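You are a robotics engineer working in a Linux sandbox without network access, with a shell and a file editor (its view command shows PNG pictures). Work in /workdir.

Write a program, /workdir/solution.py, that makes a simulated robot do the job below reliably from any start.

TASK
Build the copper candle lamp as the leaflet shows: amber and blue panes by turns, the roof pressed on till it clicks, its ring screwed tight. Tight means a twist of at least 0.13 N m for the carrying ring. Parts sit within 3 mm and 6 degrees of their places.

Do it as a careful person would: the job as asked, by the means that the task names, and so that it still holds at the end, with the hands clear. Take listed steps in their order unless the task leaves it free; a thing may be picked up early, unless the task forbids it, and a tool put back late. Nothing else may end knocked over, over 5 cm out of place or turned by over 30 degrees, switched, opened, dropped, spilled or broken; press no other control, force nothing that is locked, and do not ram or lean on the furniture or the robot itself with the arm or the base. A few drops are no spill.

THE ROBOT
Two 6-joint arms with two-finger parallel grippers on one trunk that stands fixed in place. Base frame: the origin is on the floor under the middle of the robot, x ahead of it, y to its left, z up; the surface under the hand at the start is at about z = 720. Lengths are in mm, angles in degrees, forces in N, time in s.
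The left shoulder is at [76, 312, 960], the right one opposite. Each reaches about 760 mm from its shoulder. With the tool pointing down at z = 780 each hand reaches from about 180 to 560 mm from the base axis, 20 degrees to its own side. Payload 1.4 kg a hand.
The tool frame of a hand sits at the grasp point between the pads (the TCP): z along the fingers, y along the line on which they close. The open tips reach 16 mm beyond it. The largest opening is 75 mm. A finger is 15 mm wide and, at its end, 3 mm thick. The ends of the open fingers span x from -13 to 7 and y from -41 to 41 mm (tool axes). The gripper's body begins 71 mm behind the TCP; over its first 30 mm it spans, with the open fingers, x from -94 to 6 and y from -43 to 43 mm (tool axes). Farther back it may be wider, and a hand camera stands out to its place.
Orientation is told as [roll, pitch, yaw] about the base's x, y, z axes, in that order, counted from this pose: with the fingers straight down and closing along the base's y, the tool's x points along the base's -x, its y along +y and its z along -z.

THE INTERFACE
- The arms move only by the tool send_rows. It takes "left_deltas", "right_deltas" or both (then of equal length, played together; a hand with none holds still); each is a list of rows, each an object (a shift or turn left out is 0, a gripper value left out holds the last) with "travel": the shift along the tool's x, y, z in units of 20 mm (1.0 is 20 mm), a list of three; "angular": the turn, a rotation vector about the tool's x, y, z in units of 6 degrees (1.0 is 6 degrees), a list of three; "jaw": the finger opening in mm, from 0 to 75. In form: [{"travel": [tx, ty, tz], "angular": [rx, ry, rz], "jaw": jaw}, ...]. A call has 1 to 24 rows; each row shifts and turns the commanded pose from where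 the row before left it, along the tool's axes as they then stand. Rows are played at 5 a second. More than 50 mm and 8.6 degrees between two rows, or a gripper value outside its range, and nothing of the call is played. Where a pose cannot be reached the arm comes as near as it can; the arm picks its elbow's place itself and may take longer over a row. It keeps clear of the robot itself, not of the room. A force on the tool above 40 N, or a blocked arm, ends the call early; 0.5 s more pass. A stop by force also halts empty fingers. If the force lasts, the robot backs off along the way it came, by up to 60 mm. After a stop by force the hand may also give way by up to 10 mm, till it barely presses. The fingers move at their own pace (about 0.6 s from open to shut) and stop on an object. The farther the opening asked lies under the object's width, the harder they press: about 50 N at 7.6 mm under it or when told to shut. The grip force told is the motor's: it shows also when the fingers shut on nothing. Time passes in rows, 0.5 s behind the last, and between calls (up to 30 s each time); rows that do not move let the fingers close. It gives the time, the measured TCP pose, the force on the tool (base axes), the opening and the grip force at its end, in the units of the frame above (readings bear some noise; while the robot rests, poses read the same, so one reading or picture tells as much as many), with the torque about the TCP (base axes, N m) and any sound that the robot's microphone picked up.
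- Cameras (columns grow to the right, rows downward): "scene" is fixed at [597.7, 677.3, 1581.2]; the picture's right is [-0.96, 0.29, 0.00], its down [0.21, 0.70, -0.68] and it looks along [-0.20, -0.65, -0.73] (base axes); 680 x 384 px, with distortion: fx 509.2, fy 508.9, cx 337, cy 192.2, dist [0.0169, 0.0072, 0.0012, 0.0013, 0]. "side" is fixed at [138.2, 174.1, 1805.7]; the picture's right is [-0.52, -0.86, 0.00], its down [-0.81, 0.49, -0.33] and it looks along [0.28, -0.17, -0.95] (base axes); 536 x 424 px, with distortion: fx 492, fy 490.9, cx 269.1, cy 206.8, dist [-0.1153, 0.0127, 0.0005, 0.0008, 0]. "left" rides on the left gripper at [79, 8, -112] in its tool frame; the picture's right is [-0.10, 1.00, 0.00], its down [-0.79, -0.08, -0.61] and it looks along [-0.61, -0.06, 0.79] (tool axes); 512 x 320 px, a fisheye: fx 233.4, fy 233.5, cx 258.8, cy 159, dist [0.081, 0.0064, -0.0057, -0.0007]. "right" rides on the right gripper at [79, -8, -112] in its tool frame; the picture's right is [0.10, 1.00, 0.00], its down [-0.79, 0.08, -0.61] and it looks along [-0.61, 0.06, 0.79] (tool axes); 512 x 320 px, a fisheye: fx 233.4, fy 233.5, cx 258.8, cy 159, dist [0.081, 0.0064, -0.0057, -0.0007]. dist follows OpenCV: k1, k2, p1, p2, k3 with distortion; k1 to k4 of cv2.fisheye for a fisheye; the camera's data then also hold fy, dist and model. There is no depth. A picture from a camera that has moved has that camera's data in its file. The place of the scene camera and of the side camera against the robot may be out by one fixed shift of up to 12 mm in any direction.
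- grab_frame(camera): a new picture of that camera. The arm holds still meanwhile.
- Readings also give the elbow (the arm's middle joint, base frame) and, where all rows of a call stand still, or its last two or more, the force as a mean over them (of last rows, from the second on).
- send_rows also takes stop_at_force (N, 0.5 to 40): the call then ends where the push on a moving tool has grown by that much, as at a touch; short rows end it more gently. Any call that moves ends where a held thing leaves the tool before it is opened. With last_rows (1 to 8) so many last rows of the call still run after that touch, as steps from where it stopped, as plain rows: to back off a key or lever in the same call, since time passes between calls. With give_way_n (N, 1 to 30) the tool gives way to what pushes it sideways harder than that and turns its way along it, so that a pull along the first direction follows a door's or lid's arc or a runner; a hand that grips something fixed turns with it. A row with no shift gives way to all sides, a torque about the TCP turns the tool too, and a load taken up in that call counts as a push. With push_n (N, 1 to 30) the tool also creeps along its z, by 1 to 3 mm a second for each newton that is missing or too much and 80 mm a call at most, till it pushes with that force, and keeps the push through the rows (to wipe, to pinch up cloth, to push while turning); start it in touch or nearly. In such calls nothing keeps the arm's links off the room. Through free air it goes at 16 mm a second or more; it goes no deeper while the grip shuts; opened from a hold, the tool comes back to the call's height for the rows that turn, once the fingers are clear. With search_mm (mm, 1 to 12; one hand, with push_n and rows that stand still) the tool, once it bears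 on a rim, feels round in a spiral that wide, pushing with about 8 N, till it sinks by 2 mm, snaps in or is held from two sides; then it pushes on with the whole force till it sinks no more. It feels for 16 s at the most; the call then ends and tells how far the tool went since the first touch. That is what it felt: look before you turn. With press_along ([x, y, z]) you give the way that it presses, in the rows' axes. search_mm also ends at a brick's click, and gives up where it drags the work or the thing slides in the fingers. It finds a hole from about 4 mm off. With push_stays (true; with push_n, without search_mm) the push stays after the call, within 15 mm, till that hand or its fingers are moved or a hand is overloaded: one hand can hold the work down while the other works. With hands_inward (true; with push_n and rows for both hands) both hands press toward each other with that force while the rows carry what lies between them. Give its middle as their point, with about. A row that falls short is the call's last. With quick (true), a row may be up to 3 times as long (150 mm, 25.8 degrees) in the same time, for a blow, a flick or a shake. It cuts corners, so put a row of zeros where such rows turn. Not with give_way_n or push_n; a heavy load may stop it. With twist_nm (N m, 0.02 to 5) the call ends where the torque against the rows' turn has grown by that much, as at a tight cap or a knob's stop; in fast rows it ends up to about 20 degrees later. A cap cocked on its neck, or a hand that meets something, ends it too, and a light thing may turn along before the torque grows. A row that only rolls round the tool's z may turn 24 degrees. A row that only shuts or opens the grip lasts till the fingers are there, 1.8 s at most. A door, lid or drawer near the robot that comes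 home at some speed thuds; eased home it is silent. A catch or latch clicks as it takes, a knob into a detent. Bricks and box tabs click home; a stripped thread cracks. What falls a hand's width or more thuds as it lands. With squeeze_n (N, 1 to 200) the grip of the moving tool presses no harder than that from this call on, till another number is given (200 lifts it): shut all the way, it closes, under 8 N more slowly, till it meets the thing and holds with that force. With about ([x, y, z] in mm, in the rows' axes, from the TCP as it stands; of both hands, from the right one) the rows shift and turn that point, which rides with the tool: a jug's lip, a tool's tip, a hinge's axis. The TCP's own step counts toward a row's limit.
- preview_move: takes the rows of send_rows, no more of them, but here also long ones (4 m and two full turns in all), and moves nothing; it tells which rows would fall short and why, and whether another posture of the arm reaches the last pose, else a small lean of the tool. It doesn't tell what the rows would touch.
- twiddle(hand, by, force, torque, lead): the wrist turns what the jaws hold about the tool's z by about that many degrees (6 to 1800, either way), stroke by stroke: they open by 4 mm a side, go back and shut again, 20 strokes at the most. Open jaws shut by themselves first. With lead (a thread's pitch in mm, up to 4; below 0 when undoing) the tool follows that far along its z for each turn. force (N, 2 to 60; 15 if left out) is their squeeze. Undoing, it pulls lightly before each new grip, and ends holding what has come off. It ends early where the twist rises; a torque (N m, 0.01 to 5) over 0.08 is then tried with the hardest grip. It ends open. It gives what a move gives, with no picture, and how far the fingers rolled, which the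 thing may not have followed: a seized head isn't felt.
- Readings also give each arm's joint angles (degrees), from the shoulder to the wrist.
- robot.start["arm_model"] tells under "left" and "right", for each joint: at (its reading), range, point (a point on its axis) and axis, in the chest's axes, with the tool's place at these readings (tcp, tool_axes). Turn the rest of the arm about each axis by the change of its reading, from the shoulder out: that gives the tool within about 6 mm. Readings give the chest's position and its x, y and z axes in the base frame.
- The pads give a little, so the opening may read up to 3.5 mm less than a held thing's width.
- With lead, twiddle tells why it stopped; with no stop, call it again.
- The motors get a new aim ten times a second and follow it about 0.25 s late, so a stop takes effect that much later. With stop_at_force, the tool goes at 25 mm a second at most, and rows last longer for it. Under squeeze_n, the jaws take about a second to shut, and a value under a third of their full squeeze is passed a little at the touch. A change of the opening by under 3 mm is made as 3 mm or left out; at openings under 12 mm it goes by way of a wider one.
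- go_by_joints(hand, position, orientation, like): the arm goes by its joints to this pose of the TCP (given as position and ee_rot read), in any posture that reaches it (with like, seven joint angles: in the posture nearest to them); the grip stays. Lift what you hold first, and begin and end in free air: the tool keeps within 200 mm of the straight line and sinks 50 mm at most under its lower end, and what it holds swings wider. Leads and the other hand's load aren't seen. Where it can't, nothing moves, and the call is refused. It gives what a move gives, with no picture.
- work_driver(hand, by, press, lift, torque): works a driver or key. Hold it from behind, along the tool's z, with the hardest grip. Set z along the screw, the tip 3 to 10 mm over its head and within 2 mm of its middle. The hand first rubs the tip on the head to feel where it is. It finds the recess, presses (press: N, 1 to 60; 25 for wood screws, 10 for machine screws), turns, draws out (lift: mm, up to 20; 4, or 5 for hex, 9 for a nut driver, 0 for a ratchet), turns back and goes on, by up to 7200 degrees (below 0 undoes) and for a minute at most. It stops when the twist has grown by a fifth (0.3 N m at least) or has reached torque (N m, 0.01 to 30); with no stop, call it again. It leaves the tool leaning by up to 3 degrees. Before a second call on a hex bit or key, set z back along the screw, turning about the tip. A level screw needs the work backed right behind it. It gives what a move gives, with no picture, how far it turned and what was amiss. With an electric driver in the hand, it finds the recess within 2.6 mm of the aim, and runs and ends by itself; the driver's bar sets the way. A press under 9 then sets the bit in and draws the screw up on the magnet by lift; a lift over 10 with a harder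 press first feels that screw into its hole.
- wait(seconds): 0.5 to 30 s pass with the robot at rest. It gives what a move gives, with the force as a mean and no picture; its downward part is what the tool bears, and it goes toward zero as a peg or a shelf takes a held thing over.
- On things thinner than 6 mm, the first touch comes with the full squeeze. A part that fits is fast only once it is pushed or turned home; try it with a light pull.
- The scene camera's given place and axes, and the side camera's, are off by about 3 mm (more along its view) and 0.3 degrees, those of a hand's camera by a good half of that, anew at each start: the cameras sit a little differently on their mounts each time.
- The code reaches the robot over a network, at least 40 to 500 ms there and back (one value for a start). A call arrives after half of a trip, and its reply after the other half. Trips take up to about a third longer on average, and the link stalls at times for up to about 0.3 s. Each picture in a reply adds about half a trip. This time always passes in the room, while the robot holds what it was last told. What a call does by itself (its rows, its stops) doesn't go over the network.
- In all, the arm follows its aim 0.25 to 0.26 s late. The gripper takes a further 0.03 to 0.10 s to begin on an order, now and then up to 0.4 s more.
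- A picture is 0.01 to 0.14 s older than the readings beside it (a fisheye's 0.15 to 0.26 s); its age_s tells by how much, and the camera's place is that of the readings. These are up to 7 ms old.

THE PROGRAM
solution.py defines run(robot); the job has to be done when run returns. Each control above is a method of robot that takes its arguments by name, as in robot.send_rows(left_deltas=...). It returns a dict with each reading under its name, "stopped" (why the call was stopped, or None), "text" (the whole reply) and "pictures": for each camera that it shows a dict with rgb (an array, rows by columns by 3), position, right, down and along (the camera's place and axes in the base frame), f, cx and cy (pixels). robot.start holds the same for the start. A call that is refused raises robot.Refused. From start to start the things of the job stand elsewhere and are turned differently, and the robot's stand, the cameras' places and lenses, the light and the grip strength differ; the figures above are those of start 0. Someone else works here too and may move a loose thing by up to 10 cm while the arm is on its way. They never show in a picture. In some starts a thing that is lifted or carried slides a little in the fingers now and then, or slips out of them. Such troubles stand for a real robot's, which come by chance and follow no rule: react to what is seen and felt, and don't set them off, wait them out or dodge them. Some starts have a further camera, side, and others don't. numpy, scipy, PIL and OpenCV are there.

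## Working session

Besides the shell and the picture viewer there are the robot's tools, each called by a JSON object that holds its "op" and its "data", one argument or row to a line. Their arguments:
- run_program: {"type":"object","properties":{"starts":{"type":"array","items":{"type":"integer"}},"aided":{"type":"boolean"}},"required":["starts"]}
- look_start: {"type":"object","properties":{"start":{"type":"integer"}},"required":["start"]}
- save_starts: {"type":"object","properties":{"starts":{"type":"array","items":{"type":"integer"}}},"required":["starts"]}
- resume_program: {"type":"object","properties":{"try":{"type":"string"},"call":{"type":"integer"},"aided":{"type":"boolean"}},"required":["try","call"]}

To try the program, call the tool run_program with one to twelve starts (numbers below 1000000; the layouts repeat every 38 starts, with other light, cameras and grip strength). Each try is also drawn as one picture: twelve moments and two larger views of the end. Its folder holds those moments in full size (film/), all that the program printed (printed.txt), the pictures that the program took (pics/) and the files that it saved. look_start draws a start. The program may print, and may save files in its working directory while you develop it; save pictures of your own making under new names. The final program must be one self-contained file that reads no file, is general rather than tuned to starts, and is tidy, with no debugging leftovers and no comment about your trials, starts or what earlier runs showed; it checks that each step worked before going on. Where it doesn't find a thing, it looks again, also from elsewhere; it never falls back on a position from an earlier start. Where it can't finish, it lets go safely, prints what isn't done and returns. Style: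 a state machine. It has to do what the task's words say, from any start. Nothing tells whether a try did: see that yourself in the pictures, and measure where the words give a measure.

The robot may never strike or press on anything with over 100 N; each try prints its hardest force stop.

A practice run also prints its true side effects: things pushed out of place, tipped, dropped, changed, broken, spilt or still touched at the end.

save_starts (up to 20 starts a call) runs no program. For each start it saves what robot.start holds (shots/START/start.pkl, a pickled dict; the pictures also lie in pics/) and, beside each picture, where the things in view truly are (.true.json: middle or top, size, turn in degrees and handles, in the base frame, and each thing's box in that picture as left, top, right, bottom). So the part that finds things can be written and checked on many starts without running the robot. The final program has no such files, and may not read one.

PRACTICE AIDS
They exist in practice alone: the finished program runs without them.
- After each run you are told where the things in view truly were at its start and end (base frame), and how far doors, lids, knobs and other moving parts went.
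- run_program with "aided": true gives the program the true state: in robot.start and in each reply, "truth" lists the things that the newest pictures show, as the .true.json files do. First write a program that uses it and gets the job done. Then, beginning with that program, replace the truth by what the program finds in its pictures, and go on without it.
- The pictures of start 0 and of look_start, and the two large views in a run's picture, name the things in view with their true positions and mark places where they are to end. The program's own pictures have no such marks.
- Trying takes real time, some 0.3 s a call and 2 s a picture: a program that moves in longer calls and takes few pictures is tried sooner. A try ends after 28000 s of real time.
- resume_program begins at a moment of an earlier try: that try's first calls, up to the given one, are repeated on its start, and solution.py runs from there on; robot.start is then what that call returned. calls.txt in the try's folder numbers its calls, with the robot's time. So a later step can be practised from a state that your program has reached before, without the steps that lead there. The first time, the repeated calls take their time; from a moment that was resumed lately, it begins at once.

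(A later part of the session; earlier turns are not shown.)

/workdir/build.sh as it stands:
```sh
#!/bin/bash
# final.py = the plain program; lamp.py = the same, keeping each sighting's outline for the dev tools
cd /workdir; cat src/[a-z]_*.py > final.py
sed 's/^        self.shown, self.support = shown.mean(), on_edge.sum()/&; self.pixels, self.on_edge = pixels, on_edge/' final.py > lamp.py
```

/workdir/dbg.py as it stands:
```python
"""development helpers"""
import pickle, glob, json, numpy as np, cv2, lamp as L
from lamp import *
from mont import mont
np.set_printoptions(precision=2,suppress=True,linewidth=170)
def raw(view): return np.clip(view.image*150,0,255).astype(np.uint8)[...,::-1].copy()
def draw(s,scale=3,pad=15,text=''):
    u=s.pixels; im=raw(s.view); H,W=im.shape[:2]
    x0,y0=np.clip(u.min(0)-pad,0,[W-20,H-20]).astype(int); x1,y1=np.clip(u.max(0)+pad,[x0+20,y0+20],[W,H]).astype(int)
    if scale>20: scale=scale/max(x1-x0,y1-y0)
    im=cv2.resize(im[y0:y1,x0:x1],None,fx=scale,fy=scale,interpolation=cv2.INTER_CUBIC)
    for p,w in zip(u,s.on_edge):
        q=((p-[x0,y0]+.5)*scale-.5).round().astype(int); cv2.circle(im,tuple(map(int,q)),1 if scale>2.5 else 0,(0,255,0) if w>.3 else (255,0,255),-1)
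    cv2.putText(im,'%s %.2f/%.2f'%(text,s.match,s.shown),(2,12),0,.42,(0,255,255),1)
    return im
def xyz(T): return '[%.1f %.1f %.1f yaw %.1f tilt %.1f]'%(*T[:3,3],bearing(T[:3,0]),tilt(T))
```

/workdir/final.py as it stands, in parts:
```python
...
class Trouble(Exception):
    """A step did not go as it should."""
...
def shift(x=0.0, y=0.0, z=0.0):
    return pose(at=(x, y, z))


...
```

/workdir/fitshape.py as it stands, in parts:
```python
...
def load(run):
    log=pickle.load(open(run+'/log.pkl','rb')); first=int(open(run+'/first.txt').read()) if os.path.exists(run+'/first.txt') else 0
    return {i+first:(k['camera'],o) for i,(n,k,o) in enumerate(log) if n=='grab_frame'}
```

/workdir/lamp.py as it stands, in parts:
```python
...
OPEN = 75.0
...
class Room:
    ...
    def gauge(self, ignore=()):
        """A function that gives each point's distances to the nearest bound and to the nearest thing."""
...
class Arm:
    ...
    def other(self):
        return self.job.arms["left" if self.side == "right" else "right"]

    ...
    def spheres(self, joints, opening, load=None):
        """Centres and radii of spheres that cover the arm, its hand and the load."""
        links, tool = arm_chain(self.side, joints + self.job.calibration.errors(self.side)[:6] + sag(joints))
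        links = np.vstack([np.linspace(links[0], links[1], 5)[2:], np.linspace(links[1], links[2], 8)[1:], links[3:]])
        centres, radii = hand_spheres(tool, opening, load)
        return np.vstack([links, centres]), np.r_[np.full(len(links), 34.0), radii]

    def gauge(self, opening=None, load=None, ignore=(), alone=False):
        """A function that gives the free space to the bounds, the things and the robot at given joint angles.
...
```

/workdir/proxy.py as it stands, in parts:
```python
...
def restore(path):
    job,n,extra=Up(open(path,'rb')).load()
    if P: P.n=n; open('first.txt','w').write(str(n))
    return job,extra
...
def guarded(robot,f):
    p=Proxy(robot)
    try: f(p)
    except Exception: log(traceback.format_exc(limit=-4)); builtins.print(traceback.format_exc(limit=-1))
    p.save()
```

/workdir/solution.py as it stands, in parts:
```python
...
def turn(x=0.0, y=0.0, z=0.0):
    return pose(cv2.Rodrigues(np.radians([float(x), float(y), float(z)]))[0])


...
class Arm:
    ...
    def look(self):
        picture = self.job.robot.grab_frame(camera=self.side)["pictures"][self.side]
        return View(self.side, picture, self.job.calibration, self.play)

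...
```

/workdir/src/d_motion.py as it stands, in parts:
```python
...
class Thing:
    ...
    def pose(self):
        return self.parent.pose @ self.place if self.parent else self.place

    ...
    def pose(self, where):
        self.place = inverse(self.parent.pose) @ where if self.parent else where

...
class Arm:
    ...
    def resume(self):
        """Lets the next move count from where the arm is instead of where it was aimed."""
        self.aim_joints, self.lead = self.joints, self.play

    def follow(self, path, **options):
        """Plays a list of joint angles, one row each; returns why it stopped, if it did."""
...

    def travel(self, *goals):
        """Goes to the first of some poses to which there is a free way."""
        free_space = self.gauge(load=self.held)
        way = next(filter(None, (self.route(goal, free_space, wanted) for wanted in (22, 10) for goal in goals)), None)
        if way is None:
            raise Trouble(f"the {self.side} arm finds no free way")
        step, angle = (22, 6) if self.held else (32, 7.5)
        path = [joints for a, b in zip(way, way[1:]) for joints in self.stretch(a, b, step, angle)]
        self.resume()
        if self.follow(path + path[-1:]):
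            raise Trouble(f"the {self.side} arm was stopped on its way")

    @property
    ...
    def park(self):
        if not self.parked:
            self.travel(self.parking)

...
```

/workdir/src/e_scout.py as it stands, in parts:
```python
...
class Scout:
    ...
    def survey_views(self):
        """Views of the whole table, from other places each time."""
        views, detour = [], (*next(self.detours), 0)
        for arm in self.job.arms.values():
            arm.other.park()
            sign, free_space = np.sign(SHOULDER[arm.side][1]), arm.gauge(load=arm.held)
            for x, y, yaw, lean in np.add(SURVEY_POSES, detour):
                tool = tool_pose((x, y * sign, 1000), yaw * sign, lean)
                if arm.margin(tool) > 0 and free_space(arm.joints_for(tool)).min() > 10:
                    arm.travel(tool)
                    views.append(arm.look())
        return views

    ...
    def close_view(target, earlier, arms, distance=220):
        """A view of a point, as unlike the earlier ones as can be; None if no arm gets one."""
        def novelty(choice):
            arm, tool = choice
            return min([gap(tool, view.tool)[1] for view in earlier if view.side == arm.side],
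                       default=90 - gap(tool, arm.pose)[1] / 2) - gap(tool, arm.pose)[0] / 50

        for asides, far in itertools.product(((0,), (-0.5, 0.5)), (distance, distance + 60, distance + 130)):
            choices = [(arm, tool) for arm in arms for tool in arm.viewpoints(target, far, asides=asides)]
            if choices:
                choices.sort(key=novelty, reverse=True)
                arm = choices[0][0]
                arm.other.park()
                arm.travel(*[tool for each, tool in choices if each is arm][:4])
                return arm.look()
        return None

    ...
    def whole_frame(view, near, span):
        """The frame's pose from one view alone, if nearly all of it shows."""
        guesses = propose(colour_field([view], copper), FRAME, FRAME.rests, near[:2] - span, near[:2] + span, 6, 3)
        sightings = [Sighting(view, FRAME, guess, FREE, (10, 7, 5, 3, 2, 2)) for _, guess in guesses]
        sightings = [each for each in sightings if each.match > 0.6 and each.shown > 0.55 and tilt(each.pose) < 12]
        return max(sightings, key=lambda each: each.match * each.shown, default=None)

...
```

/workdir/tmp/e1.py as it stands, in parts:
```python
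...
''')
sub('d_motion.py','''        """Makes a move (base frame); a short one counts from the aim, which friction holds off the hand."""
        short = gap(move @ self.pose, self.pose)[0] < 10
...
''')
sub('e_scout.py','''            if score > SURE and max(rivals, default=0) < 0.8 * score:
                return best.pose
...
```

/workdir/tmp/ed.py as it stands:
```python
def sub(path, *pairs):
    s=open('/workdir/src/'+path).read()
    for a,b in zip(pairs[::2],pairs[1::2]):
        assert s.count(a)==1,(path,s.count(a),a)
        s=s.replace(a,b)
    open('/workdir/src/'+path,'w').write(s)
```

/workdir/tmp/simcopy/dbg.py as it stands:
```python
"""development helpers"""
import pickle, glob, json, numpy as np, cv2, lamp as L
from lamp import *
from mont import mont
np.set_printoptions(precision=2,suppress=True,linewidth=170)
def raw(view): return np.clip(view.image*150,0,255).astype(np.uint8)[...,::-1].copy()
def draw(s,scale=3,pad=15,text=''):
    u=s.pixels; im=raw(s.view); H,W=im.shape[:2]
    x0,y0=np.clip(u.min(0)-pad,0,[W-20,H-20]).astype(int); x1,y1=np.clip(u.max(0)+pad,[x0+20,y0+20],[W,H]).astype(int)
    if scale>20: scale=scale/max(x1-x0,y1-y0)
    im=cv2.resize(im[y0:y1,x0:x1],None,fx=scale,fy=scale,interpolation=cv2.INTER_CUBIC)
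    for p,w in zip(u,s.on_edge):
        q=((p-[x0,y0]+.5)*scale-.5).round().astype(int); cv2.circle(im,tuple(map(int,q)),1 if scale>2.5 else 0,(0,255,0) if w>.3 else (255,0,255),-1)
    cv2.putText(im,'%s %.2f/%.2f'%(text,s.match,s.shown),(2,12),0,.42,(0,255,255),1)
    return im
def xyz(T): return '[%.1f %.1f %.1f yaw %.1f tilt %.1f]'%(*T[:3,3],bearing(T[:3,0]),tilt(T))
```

```bash
cd /workdir; for r in 040_start69 044_start78 046_start110 046_start111; do echo == $r; grep -E -B2 -A14 "candle is not where" runs/$r/log.txt | grep -E "see candle|Setback|cand candle|STATE pick" | cut -c1-150; done; for r in 044_start79 044_start81 046_start89; do echo == $r; grep -E -B5 "ring is not where" runs/$r/log.txt | grep -E "see |twist|Setback" | cut -c1-150; done
```

```text
== 040_start69
[143]   see candle 0.15/0.96 [483.2 443.1 731.1 yaw -0.4 tilt 90.0] 
[143] Setback: the candle is not where it was
[154] cand candle 3 [(0.19, 0.48, 491, 440, 89), (0.19, 0.46, 491, 405, 89), (0.16, 0.51, 480, 395, 90)]
[156] cand candle 4 [(0.18, 0.48, 491, 440, 89), (0.16, 0.46, 593, 454, 0), (0.16, 0.39, 489, 399, 0)]
[158] cand candle 5 [(0.17, 0.4, 475, 442, 89), (0.16, 0.46, 491, 405, 89), (0.14, 0.32, 589, 450, 0)]
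[161] cand candle 6 [(0.17, 0.46, 491, 405, 89), (0.17, 0.34, 490, 437, 90), (0.16, 0.4, 590, 403, 90)]
[184] cand candle 10 [(0.25, 0.63, 561, -4, 0), (0.21, 0.58, 482, 446, 90), (0.15, 0.46, 550, 424, 90)]
[186] cand candle 11 [(0.24, 0.67, 561, 2, 0), (0.21, 0.58, 483, 446, 90), (0.13, 0.38, 555, 424, 89)]
[188] cand candle 12 [(0.24, 0.71, 556, 1, 0), (0.21, 0.58, 483, 446, 90), (0.13, 0.38, 555, 424, 89)]
[190] cand candle 13 [(0.24, 0.71, 556, 1, 0), (0.21, 0.58, 483, 446, 90), (0.13, 0.38, 555, 424, 89)]
[192] STATE pick ['candle'] candle right 0.70 meet=False spot=None t=378
== 044_start78
[97]   see candle 0.42/1.00 [349.9 168.2 720.1 yaw -3.2 tilt 0.2] 
[97] Setback: the candle is not where it was
[108] cand candle 3 [(0.43, 0.65, 350, 169, 0), (0.14, 0.27, 230, 102, 0), (0.12, 0.45, 340, 173, 90)]
[108] STATE pick ['candle'] candle left 0.79 meet=False spot=None t=178
[111]   see candle 0.60/1.00 [349.7 167.1 720.4 yaw 7.5 tilt 0.1] 
[113]   see candle 0.73/0.97 [349.2 167.6 720.4 yaw -1.1 tilt 0.2] 
[115]   see candle 0.74/0.85 [349.2 167.4 719.9 yaw 4.5 tilt 0.3] 
== 046_start110
[96]   see candle 0.45/1.00 [360.3 109.5 720.1 yaw 2.5 tilt 0.0] 
[96] Setback: the candle is not where it was
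[107] cand candle 3 [(0.37, 0.66, 355, 109, 0), (0.11, 0.42, 348, 114, 89), (0.08, 0.45, 253, 24, 0)]
[107] STATE pick ['candle'] candle left 0.78 meet=False spot=None t=155
[110]   see candle 0.44/1.00 [360.1 110.4 720.2 yaw -2.7 tilt 0.1] 
[110] Setback: the candle is not where it was
[120] cand candle 3 [(0.46, 0.71, 354, 108, 0), (0.12, 0.38, 288, 204, 90), (0.1, 0.53, 351, 122, 89)]
[120] STATE pick ['candle'] candle left 0.77 meet=False spot=None t=175
[123]   see candle 0.61/1.00 [357.4 111.4 721.8 yaw -5.1 tilt 0.1] 
[125]   see candle 0.61/1.00 [357.4 109.3 720.2 yaw -5.9 tilt 0.1] 
[127]   see candle 0.66/0.91 [357.0 109.9 721.7 yaw -4.5 tilt 0.0] 
== 046_start111
[83]   see candle 0.41/0.98 [333.6 157.8 720.1 yaw 4.0 tilt 0.0] 
[83] Setback: the candle is not where it was
[93] cand candle 3 [(0.48, 0.74, 334, 160, 0), (0.11, 0.58, 329, 149, 89), (0.09, 0.43, 323, 159, 89)]
[93] STATE pick ['candle'] candle left 0.75 meet=False spot=None t=154
[98]   see candle 0.72/0.99 [331.0 152.4 721.1 yaw -5.3 tilt 0.1] 
[100]   see candle 0.74/0.96 [331.7 150.8 719.5 yaw -1.8 tilt 0.2] 
[102]   see candle 0.62/0.98 [331.0 151.5 719.6 yaw 6.5 tilt 0.1] 
[104]   see candle 0.67/0.85 [331.4 150.1 719.3 yaw 3.2 tilt 0.0] 
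[106]   see candle 0.66/0.87 [331.7 150.2 719.2 yaw 2.1 tilt 0.1] 
== 044_start79
[432]   see frame 0.81/0.35 [384.9 42.6 720.4 yaw 64.2 tilt 0.3] 
[432] Setback: the ring is not where it was
[460]   see frame 0.93/0.31 [378.5 44.2 722.5 yaw 4.0 tilt 0.3] 
[463]   see frame 0.75/0.35 [385.7 41.7 720.5 yaw 4.9 tilt 0.2] 
[463] Setback: the ring is not where it was
== 044_start81
[386]   see frame 0.88/0.42 [326.4 -16.6 722.1 yaw 39.5 tilt 0.3] 
[388]   twist (90, 5) gone 89.2 [-3.0, 4.2, 4.8] [-0.16, 0.07, 0.03]
[391]   see frame 0.87/0.32 [325.7 -18.0 720.9 yaw 39.2 tilt 0.0] 
[391] Setback: the ring is not where it was
== 046_start89
[400]   see frame 0.94/0.46 [313.4 -0.2 720.8 yaw -0.1 tilt 0.1] 
[403]   twist (90, 5) gone 89.9 [-3.2, 3.4, 1.2] [-0.18, -0.09, 0.04]
[406]   see frame 0.90/0.31 [315.3 0.1 719.9 yaw -0.4 tilt 0.1] 
[406] Setback: the ring is not where it was
[494]   see frame 0.94/0.45 [314.0 -1.1 721.0 yaw -60.3 tilt 0.2] 
[497]   twist (105, 5) gone 104.0 [-2.7, 1.9, 4.4] [0.01, 0.0, 0.21]
[500]   see frame 0.89/0.31 [317.5 1.1 720.3 yaw -60.7 tilt 0.2] 
[500] Setback: the ring is not where it was
```

```bash
cd /workdir; cat src/c_vision.py
```

```text
# ---------------------------------------------------------------- seeing

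EDGE_BIAS = 0.3
ON_TABLE = (0.4, 0.4, 15, 15, 15, 1.6)
FREE = (8, 8, 8, 30, 30, 30)


def sample(image, pixels, border=cv2.BORDER_REPLICATE):
    pixels = pixels.astype(np.float32)
    return cv2.remap(image, pixels[..., 0], pixels[..., 1], cv2.INTER_LINEAR, borderMode=border)


def local_grey(rgb):
    """The colour that the grey table has in each part of a picture."""
    small = cv2.resize(rgb, None, fx=0.25, fy=0.25, interpolation=cv2.INTER_AREA).astype(np.float32) + 1
    top = small.max(2)
    pale = (top > 80) & (top < 245) & (np.ptp(small, axis=2) < 0.35 * top)
    usual = np.median(small[pale], axis=0) if pale.sum() > 200 else np.full(3, 150, np.float32)
    grey = usual
    for tolerance, blur in ((0.2, 14), (0.12, 8), (0.07, 6), (0.05, 5)):
        ratio = np.log(small / grey)
        weight = pale * np.exp(-(np.ptp(ratio, axis=2) / tolerance) ** 2 - (ratio.mean(2) / 0.25) ** 2)
        sums = cv2.GaussianBlur(np.dstack([small * weight[..., None], weight]), (0, 0), blur)
        grey = (sums[..., :3] + 0.02 * grey) / (sums[..., 3:] + 0.02)
    brightness = grey.mean(2, keepdims=True) / usual.mean()
    return cv2.resize(grey * np.clip(brightness, 0.85, 1.25) / brightness, rgb.shape[1::-1])


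class View:
    """A hand camera's picture, scaled so that the grey table is 1 in each colour."""

    def __init__(self, side, picture, calibration, play=0.0):
        self.side, self.calibration = side, calibration
        self.focal = np.array([picture["f"], picture["fy"]])
        self.middle = np.array([picture["cx"], picture["cy"]])
        self.distortion = picture["dist"]
        self.joints = solve_joints(side, picture_pose(picture) @ inverse(calibration.given_mount[side]))
        self.joints[0] -= play
        self.image = picture["rgb"].astype(np.float32) / local_grey(picture["rgb"])
        self.unhidden = 1 - cv2.dilate(cv2.medianBlur(gripper_black(self.image), 5), np.ones((3, 3)))

    @property
    def tool(self):
        return self.calibration.tool(self.side, self.joints)

    @property
    def camera(self):
        return self.tool @ self.calibration.mount(self.side)

    def pixels(self, local):
        """Where points given in the camera's own frame show in the picture."""
        radius = np.hypot(local[..., 0], local[..., 1]) + 1e-9
        angle = np.minimum(np.arctan2(radius, local[..., 2]), 1.4)
        bent = angle * (1 + angle ** 2 * np.polyval(self.distortion[::-1], angle ** 2))
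        return local[..., :2] * (bent / radius)[..., None] * self.focal + self.middle

    def without(self, things):
        """The same view, with the places where these things show counted as hidden."""
        mask, to_camera = np.zeros(self.unhidden.shape, np.uint8), inverse(self.camera)
        for thing in things:
            for piece in thing.shape.pieces:
                hull = cv2.convexHull(self.pixels(apply(to_camera @ thing.pose, piece)).astype(np.float32))
                cv2.fillConvexPoly(mask, np.round(hull).astype(np.int32), 1)
        view = copy.copy(self)
        view.unhidden = self.unhidden * (1 - cv2.dilate(mask, np.ones((5, 5))))
        return view

    def shown(self, pixels):
        """How far pixels lie in the picture and clear of the gripper."""
        return sample(self.unhidden, pixels.reshape(-1, 1, 2), cv2.BORDER_CONSTANT)[:, 0]


def silhouette(pieces, step=2.5, focal=466.0):
    """Points on the outline of convex pieces (camera frame), and the outline's direction there."""
    axis = unit(np.vstack(pieces).mean(0))
    right = unit(np.cross([0, 1, 0], axis))
    facing = np.array([right, np.cross(axis, right), axis]).T

    def flatten(points):
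        local = points @ facing
        return np.clip(focal * local[:, :2] / np.maximum(local[:, 2:], 5), -1200, 1200)

    flats = [flatten(piece) for piece in pieces]
    corner = np.vstack(flats).min(0) - 8
    mask = np.zeros((np.vstack(flats).max(0) + 9 - corner).astype(int)[::-1], np.uint8)
    starts, ends = [], []
    for piece, flat in zip(pieces, flats):
        order = cv2.convexHull(flat.astype(np.float32), returnPoints=False)[:, 0]
        cv2.fillConvexPoly(mask, np.round((flat[order] - corner) * 16).astype(np.int32), 1, shift=4)
        starts.append(piece[order])
        ends.append(piece[np.roll(order, -1)])
    starts, ends = np.vstack(starts), np.vstack(ends)
    sides = flatten(ends) - flatten(starts)
    run = np.r_[0, np.cumsum(np.linalg.norm(sides, axis=1))]
    marks = np.arange(step, run[-1], 2 * step)
    side = np.searchsorted(run, marks) - 1
    share = ((marks - run[side]) / np.diff(run)[side])[:, None]
    points = starts[side] + share * (ends - starts)[side]
    outward = unit(sides[side])[:, ::-1] * [1, -1]
    outer = np.ones(len(points), bool)
    for away in (2, 5):
        column, row = np.round(flatten(points) + away * outward - corner).astype(int).T
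        outer &= mask[row, column] == 0
    return points[outer], unit(ends - starts)[side][outer]


def nearest_edges(view, shape, pixels, normals, reach):
    """Offsets along the normals to where the shape's colour ends, and how distinct those edges are."""
    offsets = np.arange(-reach - 2.5, reach + 2.6, 0.5)
    line = pixels[:, None] + offsets[:, None] * normals[:, None]
    along = (normals[:, ::-1] * [1, -1])[:, None]
    profile = (2 * sample(view.image, line) + sample(view.image, line + along) + sample(view.image, line - along)) / 4
    share = shape.edge_colour(profile)
    slope = np.linalg.norm(profile[:, 6:-4] - profile[:, 4:-6], axis=2)
    offsets = offsets[5:-5]
    score = slope * np.clip(share[:, 1:-9] - share[:, 10:], shape.any_edge, 1) * (1 - gripper_black(profile[:, 10:]))
    score *= np.exp(-0.5 * (offsets / (0.9 * reach)) ** 2)
    rows, peak = np.arange(len(pixels))[:, None], score.argmax(1)
    for _ in range(3):
        peak = np.clip(peak, 1, len(offsets) - 2)
        before, at, after = slope[rows, peak[:, None] + [-1, 0, 1]].T
        summit = offsets[peak] + 0.5 * np.clip(0.5 * (before - after) / np.minimum(before - 2 * at + after, -1e-6), -1, 1)
        peak = peak + np.argmax([before, at, after], axis=0) - 1
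    return summit + EDGE_BIAS, ramp(score.max(1), 0.01, 0.04)


class Sighting:
    """A shape's pose, fitted to its outline in one view, starting from a guess.

    spread tells how sure the guess is: turns about and shifts along the given axes, or else upright ones through its middle.
    support counts the outline's points that lie on an edge, match is their share of the visible ones,
    and shown is the share of the outline that is visible.
    """

    def __init__(self, view, shape, guess, spread, reaches=(6, 4, 3, 2, 2), axes=None):
        self.view, self.shape, self.pose = view, shape, guess
        self.match = self.shown = self.support = 0.0
        axes = shift(*apply(guess, shape.centre)) if axes is None else axes
        both = np.kron(np.eye(2), axes[:3, :3])
        prior = both @ np.diag(np.array(spread, float) ** -2) @ both.T
        self.covariance = np.linalg.inv(prior)
        camera, centre, change = view.camera, axes[:3, 3], np.zeros(6)
        for reach in reaches:
            local = inverse(camera) @ self.pose
            points, ways = silhouette([apply(local, piece) for piece in shape.pieces])
            if len(points) < 8:
                return
            pixels = view.pixels(points)
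            flow = np.stack([view.pixels(points + step) - pixels for step in np.eye(3) * 0.01], axis=2) * 100
            normals = unit(np.einsum("nij,nj->ni", flow, ways))[:, ::-1] * [1, -1]
            offsets, distinct = nearest_edges(view, shape, pixels, normals, reach)
            shown = view.shown(pixels + 3 * normals) * view.shown(pixels - normals)
            push = np.einsum("ni,nij->nj", normals, flow) @ camera[:3, :3].T
            slope = np.c_[np.cross(apply(camera, points) - centre - change[3:], push) * np.pi / 180, push]
            step = np.zeros(6)
            for scale in np.maximum(0.5, reach / np.array([2, 4, 6, 8])):
                weight = distinct * shown / (1 + ((offsets - slope @ step) / scale) ** 2) ** 2 / max(scale, 0.7) ** 2
                information = slope.T @ (slope * weight[:, None]) + prior
                step = np.linalg.solve(information, slope.T @ (weight * offsets) - prior @ change)
            change += step
            self.pose = shift(*change[3:]) @ turn_about(centre, change[:3]) @ guess
        self.covariance = np.linalg.inv(information)
        on_edge = distinct * shown * (np.abs(offsets - slope @ step) < 1)
        self.shown, self.support = shown.mean(), on_edge.sum()
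        self.match = self.support / (shown.sum() + 5)


def colour_field(views, colour, front=0):
    """A function that tells, for rows of points, in what share of the views each has a colour.

    What shows against the floor before the table's front does not count.
    """
    maps = [(view, view.camera, np.dstack([colour(view.image) * view.unhidden, view.unhidden])) for view in views]

    def field(points):
        sums = 0
        for view, camera, image in maps:
            eye, rays = camera[:3, 3], points - camera[:3, 3]
            behind = eye[0] + rays[..., :1] * (TABLE - eye[2]) / np.minimum(rays[..., 2:], -1)
            sums = sums + sample(image, view.pixels(rays @ camera[:3, :3]), cv2.BORDER_CONSTANT) * (behind > front)
        return (sums[..., 0] + 0.05) / (sums[..., 1] + 0.2)
    return field


def propose(field, shape, rests, low, high, step, count, allowed=None):
    """The resting poses between two corners of the table that best fill a shape with its colour."""
    pad, layer_height, layers = int(130 / step), 6.0, {}
    xs, ys = (np.arange(a - pad * step, b + pad * step, step) for a, b in zip(low, high))
    floor = np.stack(np.meshgrid(xs, ys, [TABLE], indexing="ij"), axis=-1)[:, :, 0]

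    def filled(points):
        total = 0
        for i, j, k in np.round(points / [step, step, layer_height]).astype(int):
            if k not in layers:
                layers[k] = field(floor + UP * k * layer_height)
            total = total + layers[k][pad + i:len(xs) - pad + i, pad + j:len(ys) - pad + j]
        return total / len(points)

    poses = [shift(*-apply(turn(z=yaw) @ rest, shape.centre)[:2]) @ turn(z=yaw) @ rest
             for rest, period in rests for yaw in range(0, period, 10)]
    scores = np.array([filled(apply(each, shape.core)) - filled(apply(each, shape.halo)) for each in poses])
    spots = floor[pad:-pad, pad:-pad]
    best, which = scores.max(0), scores.argmax(0)
    if allowed:
        best[~allowed(spots.reshape(-1, 3)).reshape(best.shape)] = 0
    found = []
    while len(found) < count and best.max() > 0.08:
        cell = np.unravel_index(best.argmax(), best.shape)
        found.append((best[cell], shift(*spots[cell]) @ poses[which[cell]]))
        best[np.linalg.norm(spots - spots[cell], axis=2) < 20] = 0
    return found


def propose_askew(field, shape, low, high):
    """Like propose, but the best of all poses over the table: random ones are bettered in ever smaller steps."""
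    random = np.random.default_rng(0)
    points = np.vstack([shape.core, shape.halo]) - shape.centre

    def filled(turns, centres):
        placed = points @ turns.transpose(0, 2, 1) + centres[:, None]
        inside, beside = np.split(field(placed), [len(shape.core)], axis=1)
        return inside.mean(1) - beside.mean(1) - ramp(placed[:, :len(shape.core), 2].min(1), TABLE, TABLE - 20)

    centres = random.uniform([*low, TABLE], [*high, TABLE + 130], (20000, 3))
    centres = centres[np.argsort(-field(centres[:, None])[:, 0])[:600]]
    turns, tries = Rotation.random(len(centres), random).as_matrix(), 16
    for step, keep in zip(np.geomspace(14, 0.5, 40), np.geomspace(600, 12, 40).astype(int)):
        noise = random.normal(0, step, (len(centres), tries, 6)) * np.linspace(0, 1, tries)[:, None]
        changes = Rotation.from_rotvec(2.5 * noise[..., :3].reshape(-1, 3), degrees=True).as_matrix()
        turns, centres = changes @ turns.repeat(tries, 0), (centres[:, None] + noise[..., 3:]).reshape(-1, 3)
        scores = filled(turns, centres)
        best = np.arange(0, len(scores), tries) + scores.reshape(-1, tries).argmax(1)
        best = best[np.argsort(-scores[best])[:keep]]
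        turns, centres, scores = turns[best], centres[best], scores[best]
    return scores[0], pose(turns[0], centres[0]) @ shift(*-shape.centre)
```

```bash
cd /workdir; cat > t111.py <<'E'
from proxy import *
job,_=restore('/workdir/runs/054_start127/snap_choose44.pkl')
job.room.right=-305.
for r in ('055','056'):
    job.reply=pickle.load(open(f'/workdir/runs/{r}_start127/reply.pkl','rb'))
    arm=job.arms['left']; other=arm.other
    print(r,'free',arm.gauge()(arm.joints).round(1))
    p,s=arm.spheres(arm.joints,OPEN); c,rr=other.spheres(other.joints,OPEN)
    d=cdist(p,c)-rr-s[:,None]
    for i,j in zip(*np.unravel_index(np.argsort(d.ravel())[:4],d.shape)): print('  gap %.0f'%d[i,j],i,p[i].round(),s[i],j,c[j].round(),rr[j])
    big=d-27*(rr>30)-27*(s>30)[:,None]-15
    i,j=np.unravel_index(big.argmin(),d.shape); print('  wrist %.0f'%big[i,j],i,p[i].round(),s[i],j,c[j].round(),rr[j])
E
python t111.py; grep -h "out of reach" runs/04[046]*/log.txt runs/05*/log.txt | head; grep -c "stopped on its way" runs/0[345]*/log.txt runs/045*/printed.txt | grep -v ":0"
```

```text
055 free [183.2  63.5  30.4]
  gap 61 10 [ 335.  -49. 1086.] 34.0 116 [ 354. -141. 1095.] 0.0
  gap 62 10 [ 335.  -49. 1086.] 34.0 117 [ 345. -144. 1093.] 0.0
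  gap 65 10 [ 335.  -49. 1086.] 34.0 118 [ 335. -147. 1091.] 0.0
  gap 67 28 [ 334.  -49. 1064.] 32.0 116 [ 354. -141. 1095.] 0.0
  wrist 19 10 [ 335.  -49. 1086.] 34.0 116 [ 354. -141. 1095.] 0.0
056 free [172.6  54.2  29.3]
  gap 71 10 [ 278.  -57. 1079.] 34.0 120 [ 313. -156. 1089.] 0.0
  gap 71 10 [ 278.  -57. 1079.] 34.0 121 [ 303. -159. 1087.] 0.0
  gap 72 10 [ 278.  -57. 1079.] 34.0 119 [ 322. -153. 1091.] 0.0
  gap 72 10 [ 278.  -57. 1079.] 34.0 122 [ 294. -162. 1086.] 0.0
  wrist 29 10 [ 278.  -57. 1079.] 34.0 120 [ 313. -156. 1089.] 0.0
runs/030_start3/log.txt:1
runs/039_start64/log.txt:1
runs/045_start88/printed.txt:1
```

```bash
cd /workdir/tmp; python - <<'E'
from ed import sub
sub('d_motion.py','''    def travel(self, *goals):
        """Goes to the first of some poses to which there is a free way."""
''','''    def travel(self, *goals, exactly=True):
        """Goes to the first of some poses to which there is a free way.

        Unless it has to get there exactly, it may stay where the robot holds it back from its other arm or its body.
        """
''','''        if self.follow(path + path[-1:]):
            raise Trouble(f"the {self.side} arm was stopped on its way")
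''','''        if self.follow(path + path[-1:]) and (exactly or self.job.reply["stopped"]):
            raise Trouble(f"the {self.side} arm was stopped on its way")
''')
sub('e_scout.py','''                    arm.travel(tool)
''','''                    arm.travel(tool, exactly=False)
''','''if each is arm][:4])''','''if each is arm][:4], exactly=False)''')
E
cd /workdir; ./build.sh; awk 'length>132' final.py; diff final.py tmp/final_052.py
cat > dev_t.py <<'E'
import sys; sys.path.insert(0,'/workdir')
from proxy import *
def main(p):
    job,_=restore('/workdir/runs/054_start127/snap_choose44.pkl')
    job.room.right=-305.; job.reply=p.start
    for a in job.arms.values(): a.resume()
    job.things['frame'].pose=shift(26,-41,0)@job.things['frame'].pose
    arm=job.arms['left']; close=[]
    for k in range(6):
        v=job.scout.close_view(job.things['frame'].centre+[0,-10,0],close,[arm],270); close.append(v)
        s=job.scout.whole_frame(v,job.things['frame'].centre,130)
        builtins.print(k,arm.pose[:3,3].round(),[x[:25] for x in job.reply if 'out of reach' in x],s and xyz(s.pose))
    arm.park(); builtins.print('parked',arm.parked)
def run(robot): guarded(robot,main)
E
cp dev_t.py solution.py
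```

```text
960,964c960,961
<     def travel(self, *goals, exactly=True):
<         """Goes to the first of some poses to which there is a free way.
< 
<         Unless it has to get there exactly, it may stay where the robot holds it back from its other arm or its body.
<         """
---
>     def travel(self, *goals):
>         """Goes to the first of some poses to which there is a free way."""
972c969
<         if self.follow(path + path[-1:]) and (exactly or self.job.reply["stopped"]):
---
>         if self.follow(path + path[-1:]):
1101c1098
<                     arm.travel(tool, exactly=False)
---
>                     arm.travel(tool)
1119c1116
<                 arm.travel(*[tool for each, tool in choices if each is arm][:4], exactly=False)
---
>                 arm.travel(*[tool for each, tool in choices if each is arm][:4])
```

{"op": "resume_program", "data": {
  "try": "053_start127",
  "call": 34
}}

```text
start 127: the program ran to its end; ended at 86 s after 15 calls; force stops 0; side effects: none; picture: runs/057_start127/film.png
truly, at the start (base frame, mm): copper frame middle [322.0, -3.0, 780.0], turned -118.0 degrees; candle holder middle [399.0, -228.0, 743.0], turned 95.0 degrees; short candle middle [410.0, 147.0, 750.0], turned -34.0 degrees; amber pane middle [429.0, 335.0, 777.0], turned -101.0 degrees; blue pane middle [413.0, 251.0, 777.0], turned -101.0 degrees; amber pane middle [462.0, 242.0, 777.0], turned -101.0 degrees; blue pane middle [478.0, 326.0, 777.0], turned -101.0 degrees; amber pane middle [527.0, 317.0, 777.0], turned -101.0 degrees; blue pane middle [511.0, 232.0, 777.0], turned -101.0 degrees; copper roof middle [527.0, -86.0, 765.0], turned -94.0 degrees; carrying ring middle [385.0, -146.0, 728.0], turned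 -77.0 degrees; button peg middle [390.0, 640.0, 748.0], turned 180.0 degrees; button peg middle [440.0, 640.0, 748.0], turned 180.0 degrees; cedar rail middle [495.0, 640.0, 801.0], turned -90.0 degrees; rail rack middle [475.0, 640.0, 733.0], turned -90.0 degrees; cedar rail middle [555.0, 640.0, 801.0], turned -90.0 degrees
truly, at the end (base frame, mm): copper frame middle [348.0, -44.0, 780.0], turned -118.0 degrees; candle holder middle [399.0, -228.0, 743.0], turned 95.0 degrees; short candle middle [410.0, 147.0, 750.0], turned -34.0 degrees; amber pane middle [429.0, 335.0, 777.0], turned -101.0 degrees; blue pane middle [413.0, 251.0, 777.0], turned -101.0 degrees; amber pane middle [462.0, 242.0, 777.0], turned -101.0 degrees; blue pane middle [478.0, 326.0, 777.0], turned -101.0 degrees; amber pane middle [527.0, 317.0, 777.0], turned -101.0 degrees; blue pane middle [511.0, 232.0, 777.0], turned -101.0 degrees; copper roof middle [527.0, -86.0, 765.0], turned -94.0 degrees; carrying ring middle [385.0, -146.0, 728.0], turned -77.0 degrees; pane rack middle [470.0, 284.0, 732.0], turned -101.0 degrees; button peg middle [390.0, 640.0, 748.0], turned 180.0 degrees; cedar rail middle [495.0, 640.0, 801.0], turned -90.0 degrees; button peg middle [440.0, 640.0, 748.0], turned 180.0 degrees; cedar rail middle [555.0, 640.0, 801.0], turned -90.0 degrees
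0 [332. -67. 921.] [] [342.3 -46.7 719.2 yaw 1.8 tilt 0.4]
1 [370. -22. 917.] [] [342.9 -45.0 720.2 yaw 1.7 tilt 0.3]
2 [285.   8. 895.] [] [341.7 -43.9 719.8 yaw 2.6 tilt 0.5]
3 [343.   8. 911.] [] [341.4 -44.3 719.4 yaw 1.8 tilt 0.2]
4 [258. -51. 891.] [] [340.9 -46.7 721.6 yaw 1.8 tilt 0.6]
5 [398.  33. 880.] [] None
parked True
```

```bash
cd /workdir; cat > dev_t.py <<'E'
import sys; sys.path.insert(0,'/workdir')
from proxy import *
def main(p):
    job,_=restore('/workdir/runs/054_start127/snap_choose44.pkl')
    job.room.right=-305.; arm=job.arms['left']; goals=[]
    for r in ('055','056'):
        job.reply=pickle.load(open(f'/workdir/runs/{r}_start127/reply.pkl','rb')); goals.append(shift(0,-8,0)@arm.pose@turn(z=7))
    job.reply=p.start
    for a in job.arms.values(): a.resume()
    job.things['frame'].pose=shift(26,-41,0)@job.things['frame'].pose
    arm.other.park()
    for g in goals:
        arm.park()
        arm.travel(g,exactly=False); v=arm.look()
        s=job.scout.whole_frame(v,job.things['frame'].centre,130)
        builtins.print(arm.pose[:3,3].round(),[job.reply[x][:95] for x in job.reply if 'out of reach' in x],s and xyz(s.pose))
    arm.park(); builtins.print('parked',arm.parked)
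def run(robot): guarded(robot,main)
E
cp dev_t.py solution.py
```

```text
(no output)
```

{"op": "resume_program", "data": {
  "try": "053_start127",
  "call": 34
}}

```text
start 127: the program ran to its end; ended at 79 s after 7 calls; force stops 0; side effects: none; picture: runs/058_start127/film.png
truly, at the start (base frame, mm): copper frame middle [322.0, -3.0, 780.0], turned -118.0 degrees; candle holder middle [399.0, -228.0, 743.0], turned 95.0 degrees; short candle middle [410.0, 147.0, 750.0], turned -34.0 degrees; amber pane middle [429.0, 335.0, 777.0], turned -101.0 degrees; blue pane middle [413.0, 251.0, 777.0], turned -101.0 degrees; amber pane middle [462.0, 242.0, 777.0], turned -101.0 degrees; blue pane middle [478.0, 326.0, 777.0], turned -101.0 degrees; amber pane middle [527.0, 317.0, 777.0], turned -101.0 degrees; blue pane middle [511.0, 232.0, 777.0], turned -101.0 degrees; copper roof middle [527.0, -86.0, 765.0], turned -94.0 degrees; carrying ring middle [385.0, -146.0, 728.0], turned -77.0 degrees; button peg middle [390.0, 640.0, 748.0], turned 180.0 degrees; button peg middle [440.0, 640.0, 748.0], turned 180.0 degrees; cedar rail middle [495.0, 640.0, 801.0], turned -90.0 degrees; rail rack middle [475.0, 640.0, 733.0], turned -90.0 degrees; cedar rail middle [555.0, 640.0, 801.0], turned -90.0 degrees
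truly, at the end (base frame, mm): copper frame middle [348.0, -44.0, 780.0], turned -118.0 degrees; candle holder middle [399.0, -228.0, 743.0], turned 95.0 degrees; short candle middle [410.0, 147.0, 750.0], turned -34.0 degrees; amber pane middle [429.0, 335.0, 777.0], turned -101.0 degrees; blue pane middle [413.0, 251.0, 777.0], turned -101.0 degrees; amber pane middle [462.0, 242.0, 777.0], turned -101.0 degrees; blue pane middle [478.0, 326.0, 777.0], turned -101.0 degrees; amber pane middle [527.0, 317.0, 777.0], turned -101.0 degrees; blue pane middle [511.0, 232.0, 777.0], turned -101.0 degrees; copper roof middle [527.0, -86.0, 765.0], turned -94.0 degrees; carrying ring middle [385.0, -146.0, 728.0], turned -77.0 degrees; pane rack middle [470.0, 284.0, 732.0], turned -101.0 degrees; button peg middle [390.0, 640.0, 748.0], turned 180.0 degrees; cedar rail middle [495.0, 640.0, 801.0], turned -90.0 degrees; button peg middle [440.0, 640.0, 748.0], turned 180.0 degrees; cedar rail middle [555.0, 640.0, 801.0], turned -90.0 degrees
[338.  -2. 924.] ['row 19 (row 19: the arm would meet the other arm; short by 13.0 mm and 3.0 degrees)'] [342.4 -44.5 719.6 yaw 1.8 tilt 0.3]
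[328.  -5. 924.] ['row 19 (row 19: the arm would meet the other arm; short by 25.0 mm and 5.0 degrees)'] [342.6 -44.3 720.2 yaw 2.0 tilt 0.3]
parked True
```

```bash
cd /workdir; ./build.sh; cp final.py solution.py; cp final.py tmp/final_059.py; cat src/a_geometry.py; grep -n "open(\|pickle\|print(\|import " solution.py
```

```text
"""Builds the copper candle lamp: frame, holder, candle, panes, roof, carrying ring.

The parts are found and measured by fitting their outlines to the hand cameras' pictures.
Every look at the frame also refines the arms' calibration.  Lengths are in mm, angles in
degrees; poses are 4 x 4 matrices in the base frame unless their name says otherwise.
"""
import collections
import copy
import itertools
import re

import cv2
import numpy as np
from scipy.spatial.distance import cdist
from scipy.spatial.transform import Rotation

TABLE = 720.0
UP = np.array([0.0, 0.0, 1.0])


class Trouble(Exception):
    """A step did not go as it should."""


class Lost(Trouble):
    """A thing is not where it was thought to be."""

    def __init__(self, name):
        super().__init__(f"the {name} is not where it was")
        self.name = name


class Awkward(Trouble):
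    """A part has to be set down and taken anew."""


# ---------------------------------------------------------------- geometry

def pose(rotation=None, at=(0, 0, 0)):
    matrix = np.eye(4)
    if rotation is not None:
        matrix[:3, :3] = rotation
    matrix[:3, 3] = at
    return matrix


def shift(x=0.0, y=0.0, z=0.0):
    return pose(at=(x, y, z))


def turn(x=0.0, y=0.0, z=0.0):
    return pose(cv2.Rodrigues(np.radians([float(x), float(y), float(z)]))[0])


def inverse(matrix):
    return pose(matrix[:3, :3].T, -matrix[:3, :3].T @ matrix[:3, 3])


def apply(matrix, points):
    return np.asarray(points, float) @ matrix[:3, :3].T + matrix[:3, 3]


def turn_vector(matrix):
    return Rotation.from_matrix(matrix[:3, :3]).as_rotvec(degrees=True)


def turn_about(point, vector):
    return shift(*point) @ turn(*vector) @ shift(*-np.asarray(point, float))


def gap(a, b):
    """Distance and angle between two poses."""
    cosine = (np.sum(a[:3, :3] * b[:3, :3]) - 1) / 2
    return np.linalg.norm(a[:3, 3] - b[:3, 3]), np.degrees(np.arccos(np.clip(cosine, -1, 1)))


def between(a, b, share):
    rotation = a @ turn(*turn_vector(inverse(a) @ b) * share)
    return pose(rotation[:3, :3], a[:3, 3] + share * (b[:3, 3] - a[:3, 3]))


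def bearing(vector):
    return np.degrees(np.arctan2(vector[1], vector[0]))


def tilt(matrix):
    return np.degrees(np.arccos(np.clip(matrix[2, 2], -1, 1)))


def wrap(angle, period=360.0):
    return (angle + period / 2) % period - period / 2


def unit(vector):
    return vector / (np.linalg.norm(vector, axis=-1, keepdims=True) + 1e-9)


def ramp(value, zero, one):
    return np.clip((value - zero) / (one - zero), 0, 1)


def tool_pose(at, yaw, lean):
    """Fingers down, then leant so that they point toward the bearing yaw."""
    return shift(*at) @ turn(z=yaw) @ turn(y=180 - lean)


# ---------------------------------------------------------------- arm kinematics

SHOULDER = {"left": np.array([60.0, 300.0, 960.0]), "right": np.array([60.0, -300.0, 960.0])}
SHOULDER_OFFSET, UPPER_ARM, FOREARM, FOREARM_BEND, WRIST_LINK = 20.0, 264.0, 252.25, 13.76, 74.0
WRIST_IN_TOOL = np.array([-44.0, 0.0, -166.3])
HEADING_PLAY = 0.13
JOINT_LOW = np.array([-148.0, -88.0, 24.0, -88.0, -88.0, -118.0])
JOINT_HIGH = np.array([148.0, 118.0, 175.0, 88.0, 88.0, 118.0])


def arm_chain(side, joints):
    """Shoulder, elbow and both wrist points, and the tool's pose."""
    heading, upper, elbow, pitch, sideways, roll = np.radians(joints)
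    out = np.array([np.cos(heading), np.sin(heading), 0.0])
    across = np.array([-out[1], out[0], 0.0])
    slope = upper + elbow + pitch
    angles = np.array([np.pi / 2, upper, upper + elbow - np.radians(FOREARM_BEND), slope])
    ways = np.outer(np.sin(angles), out) + np.outer(np.cos(angles), UP)
    lengths = np.array([[SHOULDER_OFFSET], [UPPER_ARM], [FOREARM], [WRIST_LINK]])
    points = SHOULDER[side] + np.cumsum(lengths * ways, axis=0)
    z = np.cos(sideways) * ways[3] + np.sin(sideways) * across
    x0 = np.cos(slope) * out - np.sin(slope) * UP
    y0 = np.cos(sideways) * across - np.sin(sideways) * ways[3]
    axes = np.array([np.cos(roll) * x0 + np.sin(roll) * y0, np.cos(roll) * y0 - np.sin(roll) * x0, z]).T
    return points, pose(axes, points[3] - axes @ WRIST_IN_TOOL)


def forward(side, joints):
    return arm_chain(side, joints)[1]


def solve_joints(side, tool):
    """Joint angles for a tool pose; a pose out of reach gives a straight elbow."""
    wrist = apply(tool, WRIST_IN_TOOL) - SHOULDER[side]
    heading = np.arctan2(wrist[1], wrist[0])
    out = np.array([np.cos(heading), np.sin(heading), 0.0])
    across = np.array([-out[1], out[0], 0.0])
    x, z = tool[:3, 0], tool[:3, 2]
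    slope = np.arctan2(z @ out, z[2]) % (2 * np.pi)
    sideways = np.arcsin(np.clip(z @ across, -1, 1))
    far = wrist @ out - SHOULDER_OFFSET - WRIST_LINK * np.sin(slope)
    high = wrist[2] - WRIST_LINK * np.cos(slope)
    span = np.hypot(far, high)
    cosine = (UPPER_ARM ** 2 + span ** 2 - FOREARM ** 2) / (2 * UPPER_ARM * span)
    upper = np.arctan2(far, high) - np.arccos(np.clip(cosine, -1, 1))
    fore = np.arctan2(far - UPPER_ARM * np.sin(upper), high - UPPER_ARM * np.cos(upper))
    elbow = fore - upper + np.radians(FOREARM_BEND)
    x0 = np.cos(slope) * out - np.sin(slope) * UP
    y0 = np.cos(sideways) * across - np.sin(sideways) * (np.sin(slope) * out + np.cos(slope) * UP)
    return np.degrees([heading, upper, elbow, slope - upper - elbow, sideways, np.arctan2(x @ y0, x @ x0)])


def joint_margin(joints):
    return min((joints - JOINT_LOW).min(), (JOINT_HIGH - joints).min())


def sag(joints):
    """How far the wrist joints yield under the hand's own weight."""
    slope, sideways = np.radians([joints[1:4].sum(), joints[4]])
    return np.array([0, 0, 0, 1.1 * np.sin(slope), -1.0 * np.sin(sideways), 0])


def read_pose(reply, side):
    axes = Rotation.from_euler("xyz", reply[side + "_ee_rot"], degrees=True).as_matrix()
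    return pose(axes @ np.diag([-1.0, 1.0, -1.0]), reply[side + "_position"])


def picture_pose(picture):
    u, _, vt = np.linalg.svd(np.array([picture["right"], picture["down"], picture["along"]]).T)
    return pose(u @ vt, picture["position"])


class Calibration:
    """Kalman filter over each arm's joint offsets and camera mount, and the frame's place."""

    ARM_SPREAD = [0.5, 0.7, 0.7, 2.8, 0.7, 2.6, 0.2, 0.2, 0.2, 1.2, 1.2, 1.5]
    ARM_NOISE = [0.2, 0.2, 0.2, 0.9, 0.9, 0.9]
    FIRST = {"left": 0, "right": 12}
    PLACE = slice(24, 27)

    def __init__(self, start):
        self.state, self.known = np.zeros(27), set()
        self.covariance = np.diag(np.square(self.ARM_SPREAD * 2 + [100.0] * 3))
        self.given_mount = {side: inverse(read_pose(start, side)) @ picture_pose(start["pictures"][side])
                            for side in SHOULDER}

    def errors(self, side, state=None):
        return (self.state if state is None else state)[self.FIRST[side]:][:12]

    def tool(self, side, joints, state=None):
        return forward(side, joints + self.errors(side, state)[:6] + sag(joints))

    def joints_for(self, side, tool):
        joints = solve_joints(side, tool) - self.errors(side)[:6]
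        return joints - sag(joints)

    def mount(self, side, state=None):
        errors = self.errors(side, state)
        return shift(*errors[9:]) @ self.given_mount[side] @ turn(*errors[6:9])

    def frame(self, state=None):
        x, y, yaw = (self.state if state is None else state)[self.PLACE]
        return shift(x, y, TABLE) @ turn(z=yaw)

    def loosen_frame(self, spread, new_pose=None):
        self.covariance[self.PLACE, self.PLACE] += np.eye(3) * spread ** 2
        if new_pose is not None:
            self.state[self.PLACE] = new_pose[0, 3], new_pose[1, 3], bearing(new_pose[:3, 0])

    def learn(self, view, sighting):
        """Takes in a free fit of the frame; tells whether it agreed with what is known."""
        seen = inverse(view.camera) @ sighting.pose
        seen = seen @ turn(z=60 * round((self.state[26] - bearing(sighting.pose[:3, 0])) / 60))
        middle = FRAME.centre

        def misfit(state):
            placed = self.tool(view.side, view.joints, state) @ self.mount(view.side, state) @ seen
            frame = self.frame(state)
            return np.r_[turn_vector(placed @ inverse(frame)), apply(placed, middle) - apply(frame, middle)]

        lever = np.eye(6)
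        lever[3:, :3] = np.cross(np.eye(3), apply(sighting.pose, middle) - view.tool[:3, 3]).T * np.pi / 180
        noise = sighting.covariance + lever @ np.diag(np.square(self.ARM_NOISE)) @ lever.T
        state = self.state
        for _ in range(2):
            residual = misfit(state)
            slope = np.array([misfit(state + step) - residual for step in np.eye(27) * 1e-3]).T * 1e3
            surprise = residual + slope @ (self.state - state)
            weight = np.linalg.inv(slope @ self.covariance @ slope.T + noise)
            gain = self.covariance @ slope.T @ weight
            state = self.state - gain @ surprise
        if surprise @ weight @ surprise > 40:
            return False
        self.state = state
        self.known.add(view.side)
        self.covariance -= gain @ slope @ self.covariance
        return True


7:import collections
8:import copy
9:import itertools
10:import re
12:import cv2
13:import numpy as np
14:from scipy.spatial.distance import cdist
15:from scipy.spatial.transform import Rotation
2089:                print("Setback:", trouble)
2209:        print("Not done: " + "; ".join(undone) if undone else "The lamp is built.")
```

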